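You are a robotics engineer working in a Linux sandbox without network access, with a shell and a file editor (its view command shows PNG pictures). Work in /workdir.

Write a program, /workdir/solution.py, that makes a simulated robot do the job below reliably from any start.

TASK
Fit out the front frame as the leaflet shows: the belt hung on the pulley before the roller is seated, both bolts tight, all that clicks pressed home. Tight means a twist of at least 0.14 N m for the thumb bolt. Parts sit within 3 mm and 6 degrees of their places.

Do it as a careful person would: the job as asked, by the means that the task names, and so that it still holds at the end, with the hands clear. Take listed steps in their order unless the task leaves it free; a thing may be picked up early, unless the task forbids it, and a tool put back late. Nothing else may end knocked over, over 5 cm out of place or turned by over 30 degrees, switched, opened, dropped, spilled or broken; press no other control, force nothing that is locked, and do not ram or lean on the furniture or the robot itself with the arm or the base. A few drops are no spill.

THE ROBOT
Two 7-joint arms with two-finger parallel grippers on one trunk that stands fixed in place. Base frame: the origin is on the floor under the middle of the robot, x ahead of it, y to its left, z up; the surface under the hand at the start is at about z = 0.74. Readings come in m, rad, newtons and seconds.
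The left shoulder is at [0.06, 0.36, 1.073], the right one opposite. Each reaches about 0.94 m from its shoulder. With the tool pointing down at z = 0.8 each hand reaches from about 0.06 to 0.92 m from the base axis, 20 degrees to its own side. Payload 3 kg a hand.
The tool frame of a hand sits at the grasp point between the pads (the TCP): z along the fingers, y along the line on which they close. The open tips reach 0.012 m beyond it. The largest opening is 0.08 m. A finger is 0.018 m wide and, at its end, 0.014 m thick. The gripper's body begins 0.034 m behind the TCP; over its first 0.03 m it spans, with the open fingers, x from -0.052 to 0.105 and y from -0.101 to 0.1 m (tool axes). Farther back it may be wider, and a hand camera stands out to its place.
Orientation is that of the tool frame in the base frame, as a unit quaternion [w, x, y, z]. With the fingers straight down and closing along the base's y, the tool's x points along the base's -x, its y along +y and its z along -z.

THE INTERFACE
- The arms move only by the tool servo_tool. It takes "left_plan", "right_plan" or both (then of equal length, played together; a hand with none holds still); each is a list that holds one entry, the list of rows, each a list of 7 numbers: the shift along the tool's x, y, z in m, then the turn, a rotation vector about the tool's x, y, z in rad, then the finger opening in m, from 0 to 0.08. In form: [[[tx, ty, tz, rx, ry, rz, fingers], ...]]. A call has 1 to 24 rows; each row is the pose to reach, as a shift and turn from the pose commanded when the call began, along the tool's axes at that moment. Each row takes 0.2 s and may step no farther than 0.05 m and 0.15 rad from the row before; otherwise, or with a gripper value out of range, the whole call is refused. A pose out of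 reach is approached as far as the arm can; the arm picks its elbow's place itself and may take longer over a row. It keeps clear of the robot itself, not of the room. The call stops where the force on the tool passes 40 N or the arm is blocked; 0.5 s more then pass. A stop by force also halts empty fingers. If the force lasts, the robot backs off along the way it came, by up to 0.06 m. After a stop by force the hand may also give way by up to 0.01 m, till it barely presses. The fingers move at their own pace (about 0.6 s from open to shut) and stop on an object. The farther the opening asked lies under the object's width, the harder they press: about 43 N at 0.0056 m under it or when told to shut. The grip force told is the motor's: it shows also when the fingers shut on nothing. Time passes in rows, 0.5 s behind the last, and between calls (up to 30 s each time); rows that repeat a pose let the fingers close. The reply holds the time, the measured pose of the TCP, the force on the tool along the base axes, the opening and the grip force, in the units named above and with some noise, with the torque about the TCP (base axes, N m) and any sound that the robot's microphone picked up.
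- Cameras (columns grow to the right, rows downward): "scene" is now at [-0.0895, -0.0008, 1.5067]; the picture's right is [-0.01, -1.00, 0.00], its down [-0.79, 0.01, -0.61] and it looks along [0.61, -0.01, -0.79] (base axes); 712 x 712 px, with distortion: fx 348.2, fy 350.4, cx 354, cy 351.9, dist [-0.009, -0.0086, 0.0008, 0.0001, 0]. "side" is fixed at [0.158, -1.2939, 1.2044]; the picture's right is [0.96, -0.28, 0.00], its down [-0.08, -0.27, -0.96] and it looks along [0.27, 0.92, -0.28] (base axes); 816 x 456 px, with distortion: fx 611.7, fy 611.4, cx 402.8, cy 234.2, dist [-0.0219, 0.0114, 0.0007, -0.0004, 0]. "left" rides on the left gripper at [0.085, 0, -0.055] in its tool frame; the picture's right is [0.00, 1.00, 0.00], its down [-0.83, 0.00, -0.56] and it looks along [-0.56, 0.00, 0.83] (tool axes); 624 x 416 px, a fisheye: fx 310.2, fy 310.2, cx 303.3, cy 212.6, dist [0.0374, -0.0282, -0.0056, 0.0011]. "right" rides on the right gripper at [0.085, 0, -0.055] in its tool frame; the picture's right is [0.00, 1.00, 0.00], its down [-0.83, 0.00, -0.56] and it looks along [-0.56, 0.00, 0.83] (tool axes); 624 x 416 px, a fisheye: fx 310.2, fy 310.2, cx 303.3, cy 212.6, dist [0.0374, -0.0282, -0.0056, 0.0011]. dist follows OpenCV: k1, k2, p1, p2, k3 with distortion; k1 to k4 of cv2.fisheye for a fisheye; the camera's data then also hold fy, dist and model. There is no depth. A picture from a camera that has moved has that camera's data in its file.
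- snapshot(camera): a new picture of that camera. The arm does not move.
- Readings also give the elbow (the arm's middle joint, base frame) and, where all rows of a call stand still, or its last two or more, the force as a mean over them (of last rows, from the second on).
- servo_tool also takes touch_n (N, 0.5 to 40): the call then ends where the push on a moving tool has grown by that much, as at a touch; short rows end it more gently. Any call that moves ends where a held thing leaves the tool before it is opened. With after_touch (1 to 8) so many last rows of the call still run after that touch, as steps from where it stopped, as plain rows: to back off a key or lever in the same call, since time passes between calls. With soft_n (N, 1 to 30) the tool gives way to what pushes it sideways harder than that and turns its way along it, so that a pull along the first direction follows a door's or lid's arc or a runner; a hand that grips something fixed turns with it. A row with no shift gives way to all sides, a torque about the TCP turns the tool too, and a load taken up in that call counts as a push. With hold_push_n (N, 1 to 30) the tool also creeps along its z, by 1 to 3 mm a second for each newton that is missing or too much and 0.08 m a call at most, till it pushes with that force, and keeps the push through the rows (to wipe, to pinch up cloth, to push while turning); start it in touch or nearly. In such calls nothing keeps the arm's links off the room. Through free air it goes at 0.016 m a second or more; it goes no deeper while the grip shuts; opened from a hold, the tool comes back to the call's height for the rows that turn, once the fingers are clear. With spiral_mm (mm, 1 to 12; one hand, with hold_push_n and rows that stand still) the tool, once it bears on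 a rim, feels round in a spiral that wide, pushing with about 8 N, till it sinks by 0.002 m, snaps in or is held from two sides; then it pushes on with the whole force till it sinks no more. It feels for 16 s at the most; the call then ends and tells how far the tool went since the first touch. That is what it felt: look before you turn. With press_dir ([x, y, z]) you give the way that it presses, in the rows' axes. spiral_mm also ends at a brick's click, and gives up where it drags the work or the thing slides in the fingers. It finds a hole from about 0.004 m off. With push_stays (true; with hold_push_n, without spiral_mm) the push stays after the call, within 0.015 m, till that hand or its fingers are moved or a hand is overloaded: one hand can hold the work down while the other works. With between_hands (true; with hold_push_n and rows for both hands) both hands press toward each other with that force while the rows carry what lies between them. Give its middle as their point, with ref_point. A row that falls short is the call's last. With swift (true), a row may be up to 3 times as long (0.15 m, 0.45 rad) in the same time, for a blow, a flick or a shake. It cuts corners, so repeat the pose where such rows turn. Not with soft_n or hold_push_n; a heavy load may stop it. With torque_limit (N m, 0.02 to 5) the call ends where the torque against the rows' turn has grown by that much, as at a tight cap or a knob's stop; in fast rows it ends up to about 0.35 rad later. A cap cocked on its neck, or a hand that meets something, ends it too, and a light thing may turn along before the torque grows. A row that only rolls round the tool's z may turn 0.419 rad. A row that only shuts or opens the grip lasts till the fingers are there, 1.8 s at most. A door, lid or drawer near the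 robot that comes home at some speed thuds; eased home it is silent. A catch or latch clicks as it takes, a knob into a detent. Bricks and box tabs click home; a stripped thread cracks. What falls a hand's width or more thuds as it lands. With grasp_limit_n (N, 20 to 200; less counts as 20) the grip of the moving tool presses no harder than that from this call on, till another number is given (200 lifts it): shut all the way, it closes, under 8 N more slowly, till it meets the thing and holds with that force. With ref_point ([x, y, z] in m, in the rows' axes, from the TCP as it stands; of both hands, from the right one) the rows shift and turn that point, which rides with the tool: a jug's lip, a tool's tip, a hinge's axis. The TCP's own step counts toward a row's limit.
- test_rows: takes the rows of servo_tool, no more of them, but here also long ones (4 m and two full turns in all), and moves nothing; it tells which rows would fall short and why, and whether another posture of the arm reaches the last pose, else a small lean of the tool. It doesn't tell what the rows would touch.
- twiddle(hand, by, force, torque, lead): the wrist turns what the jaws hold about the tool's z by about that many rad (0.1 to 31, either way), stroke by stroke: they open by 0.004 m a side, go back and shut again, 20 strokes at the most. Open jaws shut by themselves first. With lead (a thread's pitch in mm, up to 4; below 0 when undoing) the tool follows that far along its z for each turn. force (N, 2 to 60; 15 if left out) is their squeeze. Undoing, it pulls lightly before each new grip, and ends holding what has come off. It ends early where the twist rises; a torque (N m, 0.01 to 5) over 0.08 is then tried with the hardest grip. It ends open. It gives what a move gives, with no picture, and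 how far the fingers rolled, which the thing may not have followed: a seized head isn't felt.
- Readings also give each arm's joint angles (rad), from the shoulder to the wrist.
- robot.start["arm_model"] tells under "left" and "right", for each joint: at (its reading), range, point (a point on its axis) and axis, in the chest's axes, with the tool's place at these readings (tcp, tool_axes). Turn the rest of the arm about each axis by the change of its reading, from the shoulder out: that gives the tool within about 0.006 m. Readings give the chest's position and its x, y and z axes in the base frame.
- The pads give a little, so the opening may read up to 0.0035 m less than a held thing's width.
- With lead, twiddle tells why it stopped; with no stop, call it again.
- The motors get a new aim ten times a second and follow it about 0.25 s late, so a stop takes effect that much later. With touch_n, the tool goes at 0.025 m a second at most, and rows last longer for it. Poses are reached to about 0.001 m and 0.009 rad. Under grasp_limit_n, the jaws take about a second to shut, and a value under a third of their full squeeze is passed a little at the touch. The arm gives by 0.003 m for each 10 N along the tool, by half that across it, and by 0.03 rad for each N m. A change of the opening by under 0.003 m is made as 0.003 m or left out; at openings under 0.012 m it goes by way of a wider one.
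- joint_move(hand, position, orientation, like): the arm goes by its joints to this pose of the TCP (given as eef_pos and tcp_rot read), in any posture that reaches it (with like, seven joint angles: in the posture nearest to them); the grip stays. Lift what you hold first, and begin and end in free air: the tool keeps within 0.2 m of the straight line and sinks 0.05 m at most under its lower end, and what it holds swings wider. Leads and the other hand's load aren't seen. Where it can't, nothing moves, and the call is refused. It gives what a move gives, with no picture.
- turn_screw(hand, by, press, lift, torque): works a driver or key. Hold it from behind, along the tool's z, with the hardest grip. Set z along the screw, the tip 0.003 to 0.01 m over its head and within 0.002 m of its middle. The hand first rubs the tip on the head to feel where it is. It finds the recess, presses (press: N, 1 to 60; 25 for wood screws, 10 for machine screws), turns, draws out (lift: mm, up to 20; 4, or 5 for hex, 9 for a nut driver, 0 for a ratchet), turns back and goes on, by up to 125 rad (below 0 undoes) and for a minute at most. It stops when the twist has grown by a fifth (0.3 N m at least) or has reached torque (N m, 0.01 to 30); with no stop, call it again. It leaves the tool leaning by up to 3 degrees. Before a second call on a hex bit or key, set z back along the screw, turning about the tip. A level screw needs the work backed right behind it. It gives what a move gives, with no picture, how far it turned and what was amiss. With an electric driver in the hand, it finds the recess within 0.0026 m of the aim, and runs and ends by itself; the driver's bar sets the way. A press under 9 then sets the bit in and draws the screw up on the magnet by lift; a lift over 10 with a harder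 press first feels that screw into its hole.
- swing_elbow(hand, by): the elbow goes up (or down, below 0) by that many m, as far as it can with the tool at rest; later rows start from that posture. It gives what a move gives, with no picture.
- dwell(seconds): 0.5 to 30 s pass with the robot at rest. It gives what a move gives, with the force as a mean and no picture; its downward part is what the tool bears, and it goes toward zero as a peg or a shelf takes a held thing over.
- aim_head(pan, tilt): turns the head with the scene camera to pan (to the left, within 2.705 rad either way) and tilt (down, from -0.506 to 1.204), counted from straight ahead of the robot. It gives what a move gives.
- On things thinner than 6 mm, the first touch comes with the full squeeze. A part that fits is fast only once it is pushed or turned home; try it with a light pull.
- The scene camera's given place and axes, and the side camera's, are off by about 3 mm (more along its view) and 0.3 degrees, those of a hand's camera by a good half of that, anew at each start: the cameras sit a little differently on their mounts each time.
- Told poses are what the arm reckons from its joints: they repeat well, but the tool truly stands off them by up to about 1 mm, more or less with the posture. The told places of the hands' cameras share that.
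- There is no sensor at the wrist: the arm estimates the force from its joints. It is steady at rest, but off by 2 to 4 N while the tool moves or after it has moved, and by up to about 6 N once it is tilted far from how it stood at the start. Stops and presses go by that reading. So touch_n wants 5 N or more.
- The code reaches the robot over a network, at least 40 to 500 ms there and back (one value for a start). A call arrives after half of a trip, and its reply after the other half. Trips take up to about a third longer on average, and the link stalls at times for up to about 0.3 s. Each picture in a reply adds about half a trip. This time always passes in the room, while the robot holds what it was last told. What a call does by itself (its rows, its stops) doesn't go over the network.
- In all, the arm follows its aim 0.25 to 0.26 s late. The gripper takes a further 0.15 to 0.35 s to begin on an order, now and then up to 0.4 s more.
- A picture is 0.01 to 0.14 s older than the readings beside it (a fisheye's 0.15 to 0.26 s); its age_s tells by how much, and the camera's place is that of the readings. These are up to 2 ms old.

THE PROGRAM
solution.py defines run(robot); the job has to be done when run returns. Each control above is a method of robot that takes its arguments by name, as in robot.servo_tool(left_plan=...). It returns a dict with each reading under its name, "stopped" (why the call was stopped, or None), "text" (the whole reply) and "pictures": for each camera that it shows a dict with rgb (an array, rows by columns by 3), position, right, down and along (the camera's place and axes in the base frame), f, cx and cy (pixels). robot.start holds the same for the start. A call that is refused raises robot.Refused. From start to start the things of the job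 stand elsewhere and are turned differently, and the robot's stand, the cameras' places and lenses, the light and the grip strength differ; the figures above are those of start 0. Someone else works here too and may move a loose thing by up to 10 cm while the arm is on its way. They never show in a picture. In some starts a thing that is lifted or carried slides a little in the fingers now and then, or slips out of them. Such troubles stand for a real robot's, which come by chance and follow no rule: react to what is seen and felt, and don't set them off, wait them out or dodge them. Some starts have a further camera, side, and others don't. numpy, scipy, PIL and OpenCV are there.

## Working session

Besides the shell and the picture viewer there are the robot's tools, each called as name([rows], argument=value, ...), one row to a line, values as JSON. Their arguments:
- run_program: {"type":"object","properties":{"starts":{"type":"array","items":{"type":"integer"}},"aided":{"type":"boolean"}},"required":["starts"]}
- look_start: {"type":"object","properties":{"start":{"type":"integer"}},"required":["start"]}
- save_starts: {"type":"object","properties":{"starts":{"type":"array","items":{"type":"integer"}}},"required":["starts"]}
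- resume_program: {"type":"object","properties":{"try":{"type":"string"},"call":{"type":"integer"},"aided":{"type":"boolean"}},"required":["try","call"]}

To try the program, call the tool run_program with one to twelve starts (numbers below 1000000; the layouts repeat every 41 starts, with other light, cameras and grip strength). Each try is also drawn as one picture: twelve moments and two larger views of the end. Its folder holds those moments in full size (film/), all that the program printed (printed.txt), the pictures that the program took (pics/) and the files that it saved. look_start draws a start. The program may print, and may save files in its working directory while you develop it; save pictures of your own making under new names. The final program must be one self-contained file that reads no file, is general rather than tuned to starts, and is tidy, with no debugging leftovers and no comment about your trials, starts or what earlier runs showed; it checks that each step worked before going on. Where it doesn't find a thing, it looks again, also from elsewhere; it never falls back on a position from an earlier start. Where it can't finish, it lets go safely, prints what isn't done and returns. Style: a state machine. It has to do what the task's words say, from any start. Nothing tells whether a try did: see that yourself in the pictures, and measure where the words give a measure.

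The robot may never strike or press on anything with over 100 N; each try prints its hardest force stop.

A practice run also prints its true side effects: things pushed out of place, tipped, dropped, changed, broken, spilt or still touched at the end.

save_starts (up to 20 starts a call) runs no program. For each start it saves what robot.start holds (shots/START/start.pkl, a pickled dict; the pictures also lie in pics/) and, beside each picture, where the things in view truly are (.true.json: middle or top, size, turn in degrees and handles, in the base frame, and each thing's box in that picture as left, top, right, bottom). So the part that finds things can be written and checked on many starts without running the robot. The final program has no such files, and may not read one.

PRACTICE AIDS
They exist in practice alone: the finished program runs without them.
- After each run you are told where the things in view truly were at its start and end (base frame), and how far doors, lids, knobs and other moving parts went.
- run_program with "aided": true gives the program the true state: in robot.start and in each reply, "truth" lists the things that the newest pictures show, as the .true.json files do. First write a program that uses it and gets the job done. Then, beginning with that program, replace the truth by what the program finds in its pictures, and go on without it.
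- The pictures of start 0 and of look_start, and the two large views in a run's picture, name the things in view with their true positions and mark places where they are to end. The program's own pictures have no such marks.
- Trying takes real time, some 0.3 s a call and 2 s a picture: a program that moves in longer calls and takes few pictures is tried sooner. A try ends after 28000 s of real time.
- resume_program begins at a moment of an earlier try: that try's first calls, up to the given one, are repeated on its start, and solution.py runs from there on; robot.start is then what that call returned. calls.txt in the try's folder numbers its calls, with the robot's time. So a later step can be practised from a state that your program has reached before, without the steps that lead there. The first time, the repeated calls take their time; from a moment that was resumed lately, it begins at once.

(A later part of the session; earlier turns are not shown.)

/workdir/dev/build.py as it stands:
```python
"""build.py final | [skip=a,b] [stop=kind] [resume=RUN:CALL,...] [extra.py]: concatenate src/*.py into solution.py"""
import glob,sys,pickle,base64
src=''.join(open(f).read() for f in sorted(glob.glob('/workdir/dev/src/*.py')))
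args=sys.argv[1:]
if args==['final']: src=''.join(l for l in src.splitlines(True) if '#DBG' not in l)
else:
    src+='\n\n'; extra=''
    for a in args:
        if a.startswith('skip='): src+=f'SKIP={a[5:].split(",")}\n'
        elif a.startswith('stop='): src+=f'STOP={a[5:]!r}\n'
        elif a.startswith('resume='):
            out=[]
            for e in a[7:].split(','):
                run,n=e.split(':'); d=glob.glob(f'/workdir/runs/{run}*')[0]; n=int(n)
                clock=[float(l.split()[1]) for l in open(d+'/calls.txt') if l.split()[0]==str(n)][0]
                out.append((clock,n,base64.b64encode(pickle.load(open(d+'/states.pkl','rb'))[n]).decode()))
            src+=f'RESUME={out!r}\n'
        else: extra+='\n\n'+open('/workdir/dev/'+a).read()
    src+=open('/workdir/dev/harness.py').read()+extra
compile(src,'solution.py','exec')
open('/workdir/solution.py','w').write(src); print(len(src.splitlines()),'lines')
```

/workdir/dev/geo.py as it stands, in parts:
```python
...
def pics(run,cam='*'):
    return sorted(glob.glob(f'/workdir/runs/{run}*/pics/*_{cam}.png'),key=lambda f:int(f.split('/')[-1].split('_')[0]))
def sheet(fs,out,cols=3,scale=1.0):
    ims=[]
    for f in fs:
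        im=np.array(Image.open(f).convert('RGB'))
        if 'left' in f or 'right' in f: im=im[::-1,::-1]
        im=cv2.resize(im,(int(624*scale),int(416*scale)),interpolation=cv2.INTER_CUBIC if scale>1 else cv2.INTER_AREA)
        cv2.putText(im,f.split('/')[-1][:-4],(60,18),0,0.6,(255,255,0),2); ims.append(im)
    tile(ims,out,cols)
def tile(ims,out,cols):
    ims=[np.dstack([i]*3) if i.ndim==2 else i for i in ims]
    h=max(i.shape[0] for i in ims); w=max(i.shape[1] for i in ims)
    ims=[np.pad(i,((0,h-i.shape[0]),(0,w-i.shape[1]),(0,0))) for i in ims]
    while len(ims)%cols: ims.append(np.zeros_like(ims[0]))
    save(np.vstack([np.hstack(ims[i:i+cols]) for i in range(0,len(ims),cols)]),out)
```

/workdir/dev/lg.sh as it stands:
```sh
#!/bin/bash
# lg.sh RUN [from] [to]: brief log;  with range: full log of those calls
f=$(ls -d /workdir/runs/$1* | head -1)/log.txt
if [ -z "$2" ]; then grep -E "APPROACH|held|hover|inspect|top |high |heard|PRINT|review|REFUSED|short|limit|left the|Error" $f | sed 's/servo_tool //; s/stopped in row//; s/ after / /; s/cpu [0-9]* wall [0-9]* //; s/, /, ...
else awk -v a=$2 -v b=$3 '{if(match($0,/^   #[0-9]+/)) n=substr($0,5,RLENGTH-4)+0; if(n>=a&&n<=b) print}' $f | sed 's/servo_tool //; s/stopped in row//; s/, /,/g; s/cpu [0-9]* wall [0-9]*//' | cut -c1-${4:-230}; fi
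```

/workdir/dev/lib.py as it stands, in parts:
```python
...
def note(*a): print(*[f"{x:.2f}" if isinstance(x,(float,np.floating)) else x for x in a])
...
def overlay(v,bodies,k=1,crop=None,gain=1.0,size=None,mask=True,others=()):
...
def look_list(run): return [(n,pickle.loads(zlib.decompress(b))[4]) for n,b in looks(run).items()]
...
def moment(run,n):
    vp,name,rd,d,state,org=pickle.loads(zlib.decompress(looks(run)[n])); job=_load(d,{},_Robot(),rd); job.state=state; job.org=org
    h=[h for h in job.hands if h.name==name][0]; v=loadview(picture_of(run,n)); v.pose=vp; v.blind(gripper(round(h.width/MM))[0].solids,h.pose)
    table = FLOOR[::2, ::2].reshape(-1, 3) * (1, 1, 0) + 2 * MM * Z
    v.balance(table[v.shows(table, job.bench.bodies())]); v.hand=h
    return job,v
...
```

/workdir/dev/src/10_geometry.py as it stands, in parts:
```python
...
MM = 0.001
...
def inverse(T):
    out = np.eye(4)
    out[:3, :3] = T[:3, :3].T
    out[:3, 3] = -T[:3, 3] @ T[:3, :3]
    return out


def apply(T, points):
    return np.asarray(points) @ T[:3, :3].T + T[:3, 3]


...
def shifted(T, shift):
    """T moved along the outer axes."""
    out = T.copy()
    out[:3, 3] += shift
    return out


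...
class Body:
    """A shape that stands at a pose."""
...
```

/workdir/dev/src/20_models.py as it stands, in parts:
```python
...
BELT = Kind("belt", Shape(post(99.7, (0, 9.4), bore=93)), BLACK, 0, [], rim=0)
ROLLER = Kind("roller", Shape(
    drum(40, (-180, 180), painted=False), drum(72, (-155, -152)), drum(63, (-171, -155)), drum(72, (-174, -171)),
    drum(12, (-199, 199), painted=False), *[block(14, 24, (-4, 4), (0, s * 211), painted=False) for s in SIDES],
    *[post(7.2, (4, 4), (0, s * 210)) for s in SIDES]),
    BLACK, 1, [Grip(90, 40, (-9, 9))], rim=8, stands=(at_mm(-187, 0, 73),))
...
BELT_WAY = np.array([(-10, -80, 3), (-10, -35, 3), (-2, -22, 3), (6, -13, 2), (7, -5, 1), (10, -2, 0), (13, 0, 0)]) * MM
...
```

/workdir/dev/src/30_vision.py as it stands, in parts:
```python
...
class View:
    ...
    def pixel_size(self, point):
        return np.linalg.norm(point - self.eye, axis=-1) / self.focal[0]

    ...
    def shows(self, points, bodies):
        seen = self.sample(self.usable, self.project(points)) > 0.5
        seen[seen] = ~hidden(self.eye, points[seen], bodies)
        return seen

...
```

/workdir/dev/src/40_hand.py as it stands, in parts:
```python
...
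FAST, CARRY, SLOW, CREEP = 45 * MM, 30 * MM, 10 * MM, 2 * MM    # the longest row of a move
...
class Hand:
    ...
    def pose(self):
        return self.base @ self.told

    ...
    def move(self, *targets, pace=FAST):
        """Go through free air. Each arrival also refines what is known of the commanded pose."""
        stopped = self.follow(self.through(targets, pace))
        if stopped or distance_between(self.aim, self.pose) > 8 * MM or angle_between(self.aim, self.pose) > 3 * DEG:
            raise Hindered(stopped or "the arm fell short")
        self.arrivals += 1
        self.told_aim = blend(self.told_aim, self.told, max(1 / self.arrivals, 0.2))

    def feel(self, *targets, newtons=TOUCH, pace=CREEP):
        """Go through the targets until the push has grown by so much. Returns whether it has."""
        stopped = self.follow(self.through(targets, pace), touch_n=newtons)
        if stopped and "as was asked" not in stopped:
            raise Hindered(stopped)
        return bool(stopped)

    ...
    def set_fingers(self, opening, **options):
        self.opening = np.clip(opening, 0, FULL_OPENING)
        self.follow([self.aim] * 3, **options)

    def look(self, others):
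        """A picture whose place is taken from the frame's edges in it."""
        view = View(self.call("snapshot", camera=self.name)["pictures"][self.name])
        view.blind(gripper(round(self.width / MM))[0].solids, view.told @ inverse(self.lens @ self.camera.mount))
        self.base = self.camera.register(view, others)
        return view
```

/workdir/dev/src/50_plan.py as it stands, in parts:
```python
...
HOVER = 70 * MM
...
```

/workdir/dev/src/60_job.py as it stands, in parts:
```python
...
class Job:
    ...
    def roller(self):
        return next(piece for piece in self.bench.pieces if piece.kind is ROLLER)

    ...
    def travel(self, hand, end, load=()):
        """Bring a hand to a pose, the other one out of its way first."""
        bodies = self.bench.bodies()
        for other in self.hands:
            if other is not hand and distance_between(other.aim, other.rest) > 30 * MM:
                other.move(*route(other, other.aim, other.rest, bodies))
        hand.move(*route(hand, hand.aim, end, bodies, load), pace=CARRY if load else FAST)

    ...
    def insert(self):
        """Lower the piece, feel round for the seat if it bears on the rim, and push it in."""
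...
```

```bash
cat > /tmp/t.py <<'EOF'
import sys; sys.path.insert(0,'/workdir/dev')
from lib import *
ims=[]
for run,n in [('012_start18',94),('012_start4',112)]:
    job,v=moment(run,n); b=Body(BELT.shape,job.held); ims.append(overlay(v,[b,Body(ROLLER.shape,job.roller.pose),job.bench.fixtures[0]],1.3,gain=1.2,mask=False))
for run in ('012_start18','012_start4'):
    c=np.array([-.18,-.19,.06]); vs=[moment(run,n) for n,s in look_list(run) if n>116]
    vs=sorted([x for x in vs if x[1].shows(c[None],[]).all()],key=lambda x:x[1].pixel_size(c))
    row=[overlay(v,[],3,c,1.2,(405,540),mask=False) for j,v in vs[:2]]; ims.append(np.hstack(row))
tile(ims,'/tmp/a.png',2)
EOF
cd /workdir/dev; OMP_NUM_THREADS=1 python /tmp/t.py; ./lg.sh 012_start4 77 100 160 | grep -v "rows=\|^=="
```

```text
   #80 snapshot left  
  search 1 0.37 ['hood']
   #83 snapshot left  
  review cushion [-16.5,264.8,-0.1,-0.0,-0.0,-0.0] 0.67 1.00
  search 2 0.24 ['hood']
   #86 snapshot left  
  search 3 0.18 ['hood']
  match hood [-39.1,294.2,0.0,-0.0,-0.0,12.1] 1.12 1.00 True
  match hood [8.2,-123.1,34.3,0.0,-0.0,-5.0] 0.80 0.98 False
  match hood [62.8,-23.5,34.3,-0.0,-0.0,89.3] 0.68 0.60 False
   #88 snapshot left  
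      TRUE wheel hood [-40.0,297.0,18.0] yaw 99.00 tilt 90 [0.74,0.776]
      TRUE wheel hood [40.0,-241.0,64.0] yaw -90.00 tilt 0 [0.79,0.818]
  hover [1.1,-5.5,0.1,0.0,0.0,-3.7] 0.67 1.00
  review hood [-36.9,289.1,0.1,-0.0,0.0,8.3] 0.88 1.00
   #93 snapshot left  
      TRUE wheel hood [38.0,249.0,100.0] yaw -175.00 tilt 90 [0.821,0.858]
      TRUE wheel hood [40.0,-241.0,64.0] yaw -90.00 tilt 0 [0.79,0.818]
held 0.89 0.68 [3.8,-0.8,-3.8,0.6,-0.3,-1.4] 1.07 0.68 [5.3,0.3,-5.6,0.6,4.3,-1.3]
  high 10.62
  high 10.02
   #99 snapshot left  
      TRUE wheel hood [39.0,236.0,73.0] yaw 90.00 tilt 131 [0.79,0.836]
      TRUE wheel hood [40.0,-241.0,64.0] yaw -90.00 tilt 0 [0.79,0.818]
  inspect [-2.8,8.8,0.0,0.0,-0.0,-0.2] 0.71 1.00
```

View /tmp/a.png

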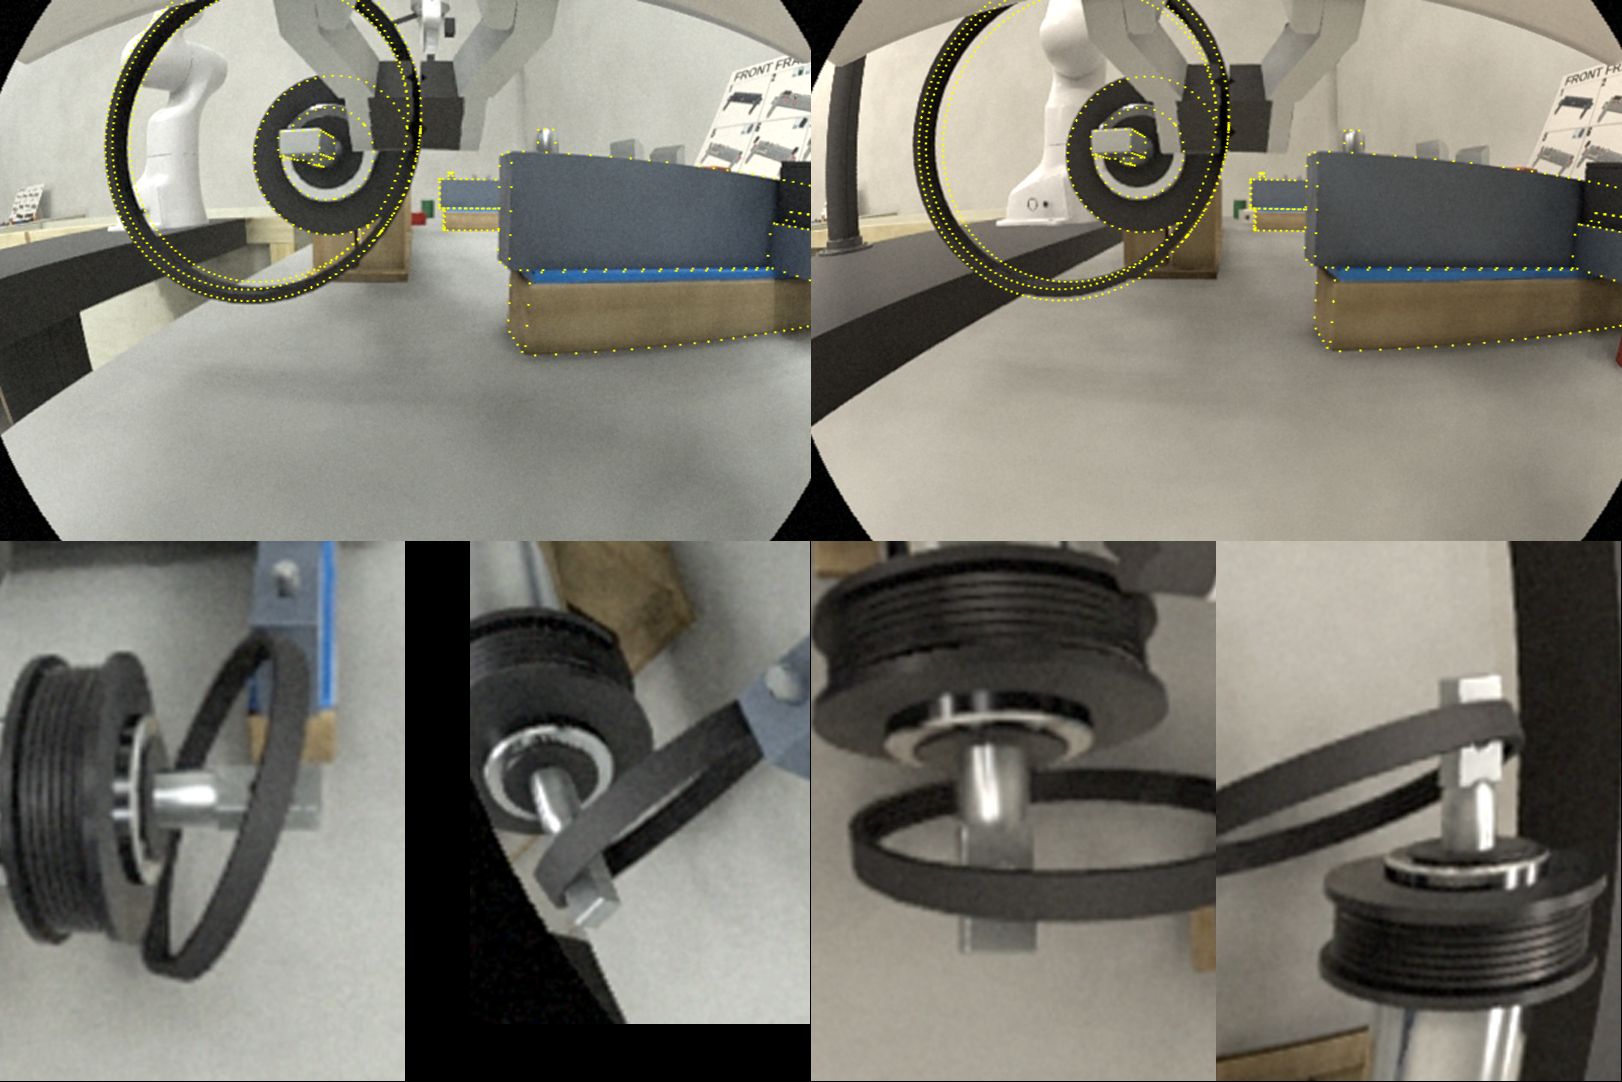

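```bash
cd /workdir/dev; cat > exp5.py <<'EOF'
def experiment(job,state):
    hand,tf=job.hand,job.transfer; _CUR[0]='X'
    job.travel(hand, shifted(tf.goal, BELT_WAY[0]) @ tf.hold, [apply(inverse(tf.hold), BELT.shape.skin)])
    for d in [(-10,-35,3),(-6,-29,3),(-2,-22,3),(3,-22,3),(6,-17,2),(6,-13,2),(7,-9,1),(7,-5,1),(10,-2,0),(13,0,0)]:
        t=hand.feel(shifted(tf.goal,np.array(d)*MM)@tf.hold,pace=2*MM); note(d,t,job.readings['right_wrist_torque'])
        if t or d[1] in(-22,-13,0): job.bench.look(hand)
    hand.set_fingers(9 * MM); job.bench.look(hand)
    hand.move(hand.aim @ pose(-HOVER * Z), pace=SLOW / 2); job.bench.look(hand)
EOF
python build.py resume=012_start18:92 exp5.py
```

```text
1781 lines
```

resume_program(try="012_start18", call=92, aided=true)

```text
start 18: the program ran to its end; ended at 282 s after 20 calls; force stops 0; side effects: none; picture: runs/013_start18/film.png
truly, at the start (base frame, m): drive roller middle [0.513, -0.015, 0.813], turned -90.0 degrees; ribbed belt middle [0.532, -0.412, 0.744], turned -90.0 degrees; frame wheel middle [0.64, 0.39, 0.769], turned -90.0 degrees; motor pad middle [0.901, 0.394, 0.749], turned -86.0 degrees; frame wheel middle [0.64, -0.42, 0.769], turned -90.0 degrees; motor pad middle [0.856, -0.36, 0.749], turned -57.0 degrees; finned power module middle [0.506, 0.372, 0.755], turned -92.0 degrees; capacitor middle [0.57, 0.409, 0.758], turned -90.0 degrees; cord grommet middle [0.488, 0.185, 0.751], turned 23.0 degrees; wheel hood middle [0.662, 0.279, 0.754], turned -134.0 degrees; deck cushion middle [0.734, 0.292, 0.747], turned -90.0 degrees; corner bumper middle [0.914, 0.227, 0.75], turned -127.0 degrees; thumb bolt middle [0.725, 0.39, 0.763], turned -90.0 degrees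; wheel hood middle [0.66, -0.31, 0.754], turned -80.0 degrees; deck cushion middle [0.67, -0.363, 0.747], turned -90.0 degrees; corner bumper middle [0.795, -0.292, 0.75], turned -83.0 degrees
truly, at the end (base frame, m): drive roller middle [0.513, -0.015, 0.813], turned -90.0 degrees; ribbed belt middle [0.514, -0.181, 0.8], turned -179.0 degrees; frame wheel middle [0.64, 0.39, 0.769], turned -90.0 degrees; motor pad middle [0.901, 0.394, 0.749], turned -86.0 degrees; frame wheel middle [0.64, -0.42, 0.769], turned -90.0 degrees; motor pad middle [0.856, -0.36, 0.749], turned -57.0 degrees; finned power module middle [0.506, 0.372, 0.755], turned -92.0 degrees; capacitor middle [0.57, 0.409, 0.758], turned -90.0 degrees; cord grommet middle [0.488, 0.185, 0.751], turned 23.0 degrees; wheel hood middle [0.74, 0.226, 0.804], turned -90.0 degrees; deck cushion middle [0.734, 0.292, 0.747], turned -90.0 degrees; corner bumper middle [0.914, 0.227, 0.75], turned -127.0 degrees; thumb bolt middle [0.725, 0.39, 0.763], turned -90.0 degrees; wheel hood middle [0.74, -0.256, 0.804], turned 90.0 degrees; deck cushion middle [0.67, -0.363, 0.747], turned -90.0 degrees; corner bumper middle [0.795, -0.292, 0.75], turned -83.0 degrees
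calls 112 clock 281.9 wall 46 cpu 1
```

```bash
cd /workdir/dev; ./lg.sh 013 92 200 130; tail -3 ../runs/013*/calls.txt; head -2 ../runs/013*/calls.txt; python -c "
import geo
geo.sheet(geo.pics('013','right')[-6:],'/tmp/a.png',3,0.9)"
```

```text
   #93 right rows=21 t=251 p=[-149.1,-254.5,78.4] F=[1,0,0] w=2.2 g=35 
   #94 right rows=24 touch_n=8 t=256 p=[-149.1,-212.5,78.0] F=[1,1,-1] w=2.2 g=35 
   #95 right rows=4 touch_n=8 t=258 p=[-149.7,-209.0,77.9] F=[1,1,0] w=2.2 g=35 
(-10,-35,3) False [-0.23,-0.03,0.03]
   #96 right rows=7 touch_n=8 t=260 p=[-145.7,-203.3,77.6] F=[-1,0,0] w=2.2 g=35 
(-6,-29,3) False [-0.12,-0.17,-0.12]
   #97 right rows=8 touch_n=8 t=262 p=[-141.4,-196.8,77.6] F=[-1,2,0] w=2.2 g=35 
(-2,-22,3) False [-0.27,-0.04,-0.09]
   #98 snapshot right  
      TRUE drive roller [-187.0,0.0,73.0] yaw -90.00 tilt 0 [0.777,0.849]
      TRUE ribbed belt [-189.0,-184.0,75.0] yaw -178.00 tilt 90 [0.754,0.876]
   #99 right rows=6 touch_n=8 t=264 p=[-136.9,-196.0,78.1] F=[0,2,1] w=2.2 g=35 
(3,-22,3) False [-0.34,-0.17,-0.02]
   #100 snapshot right  
      TRUE drive roller [-187.0,0.0,73.0] yaw -90.00 tilt 0 [0.777,0.849]
      TRUE ribbed belt [-185.0,-183.0,75.0] yaw -178.00 tilt 90 [0.754,0.876]
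   #101 right rows=6 touch_n=8 t=266 p=[-133.7,-191.2,77.1] F=[2,0,0] w=2.2 g=35 
(6,-17,2) False [-0.09,-0.04,0.08]
   #102 right rows=6 touch_n=8 t=268 p=[-133.5,-187.2,77.0] F=[2,1,-1] w=2.2 g=36 
(6,-13,2) False [-0.12,0.06,0.18]
   #103 snapshot right  
      TRUE drive roller [-187.0,0.0,73.0] yaw -90.00 tilt 0 [0.777,0.849]
      TRUE ribbed belt [-182.0,-174.0,74.0] yaw -178.00 tilt 90 [0.753,0.875]
   #104 right rows=6 touch_n=8 t=270 p=[-132.6,-183.7,75.7] F=[0,0,0] w=2.2 g=35 
(7,-9,1) False [-0.09,-0.28,-0.1]
   #105 right rows=6 touch_n=8 t=272 p=[-132.2,-179.8,75.7] F=[0,1,1] w=2.2 g=35 
(7,-5,1) False [-0.37,-0.06,0.07]
   #106 right rows=6 touch_n=8 t=274 p=[-129.4,-177.1,75.5] F=[2,0,-1] w=2.2 g=35 
(10,-2,0) False [-0.09,0.04,0.05]
   #107 right rows=5 touch_n=8 t=276 p=[-126.9,-174.6,75.6] F=[1,1,-1] w=2.2 g=35 
(13,0,0) False [-0.16,-0.08,0.08]
   #108 snapshot right  
      TRUE drive roller [-187.0,0.0,73.0] yaw -90.00 tilt 0 [0.777,0.849]
      TRUE ribbed belt [-175.0,-162.0,73.0] yaw -180.00 tilt 90 [0.752,0.874]
   #109 right rows=5 t=278 p=[-126.9,-174.8,75.5] F=[0,1,0] w=8.5 g=0 
   #110 snapshot right  
      TRUE drive roller [-187.0,0.0,73.0] yaw -90.00 tilt 0 [0.777,0.849]
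      TRUE ribbed belt [-176.0,-162.0,65.0] yaw -178.00 tilt 90 [0.745,0.865]
   #111 right rows=18 t=282 p=[-125.9,-224.5,124.7] F=[2,2,0] w=8.3 g=0 
   #112 snapshot right  
      TRUE drive roller [-187.0,0.0,73.0] yaw -90.00 tilt 0 [0.777,0.849]
      TRUE ribbed belt [-186.0,-166.0,60.0] yaw -179.00 tilt 90 [0.731,0.868]
110 277.6 s snapshot
111 281.9 s servo_tool
112 282.0 s snapshot
1 4.3 s servo_tool
2 7.7 s servo_tool
```

View /tmp/a.png

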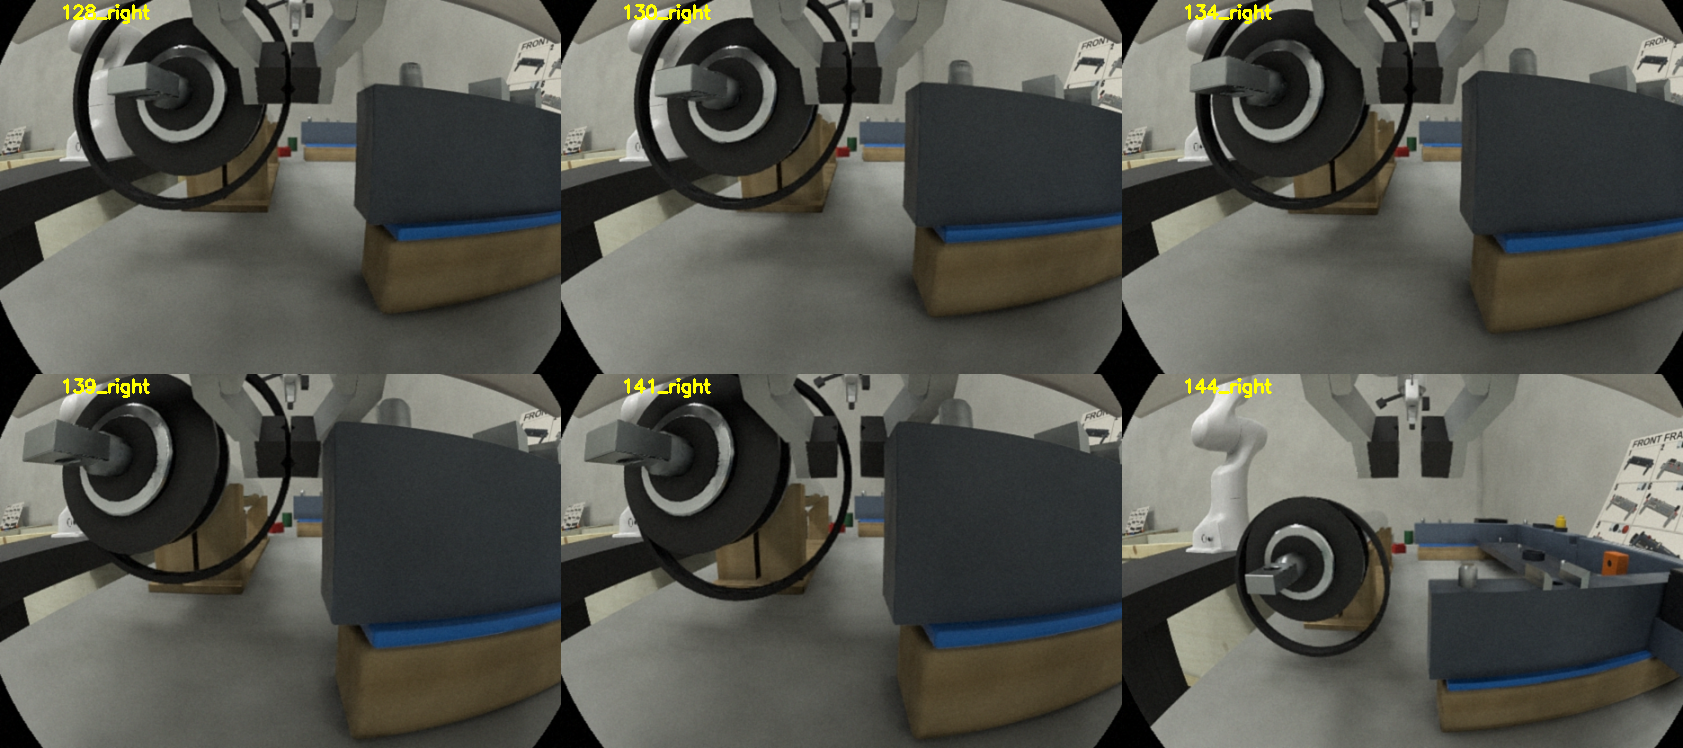

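```bash
cd /workdir/dev; wc -l src/*; cat build.py
```

```text
  311 src/10_geometry.py
  157 src/20_models.py
  254 src/30_vision.py
  139 src/35_find.py
  170 src/40_hand.py
  105 src/45_bench.py
  228 src/50_plan.py
  311 src/60_job.py
 1675 total
"""build.py final | [skip=a,b] [stop=kind] [resume=RUN:CALL,...] [extra.py]: concatenate src/*.py into solution.py"""
import glob,sys,pickle,base64
src=''.join(open(f).read() for f in sorted(glob.glob('/workdir/dev/src/*.py')))
args=sys.argv[1:]
if args==['final']: src=''.join(l for l in src.splitlines(True) if '#DBG' not in l)
else:
    src+='\n\n'; extra=''
    for a in args:
        if a.startswith('skip='): src+=f'SKIP={a[5:].split(",")}\n'
        elif a.startswith('stop='): src+=f'STOP={a[5:]!r}\n'
        elif a.startswith('resume='):
            out=[]
            for e in a[7:].split(','):
                run,n=e.split(':'); d=glob.glob(f'/workdir/runs/{run}*')[0]; n=int(n)
                clock=[float(l.split()[1]) for l in open(d+'/calls.txt') if l.split()[0]==str(n)][0]
                out.append((clock,n,base64.b64encode(pickle.load(open(d+'/states.pkl','rb'))[n]).decode()))
            src+=f'RESUME={out!r}\n'
        else: extra+='\n\n'+open('/workdir/dev/'+a).read()
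    src+=open('/workdir/dev/harness.py').read()+extra
compile(src,'solution.py','exec')
open('/workdir/solution.py','w').write(src); print(len(src.splitlines()),'lines')
```

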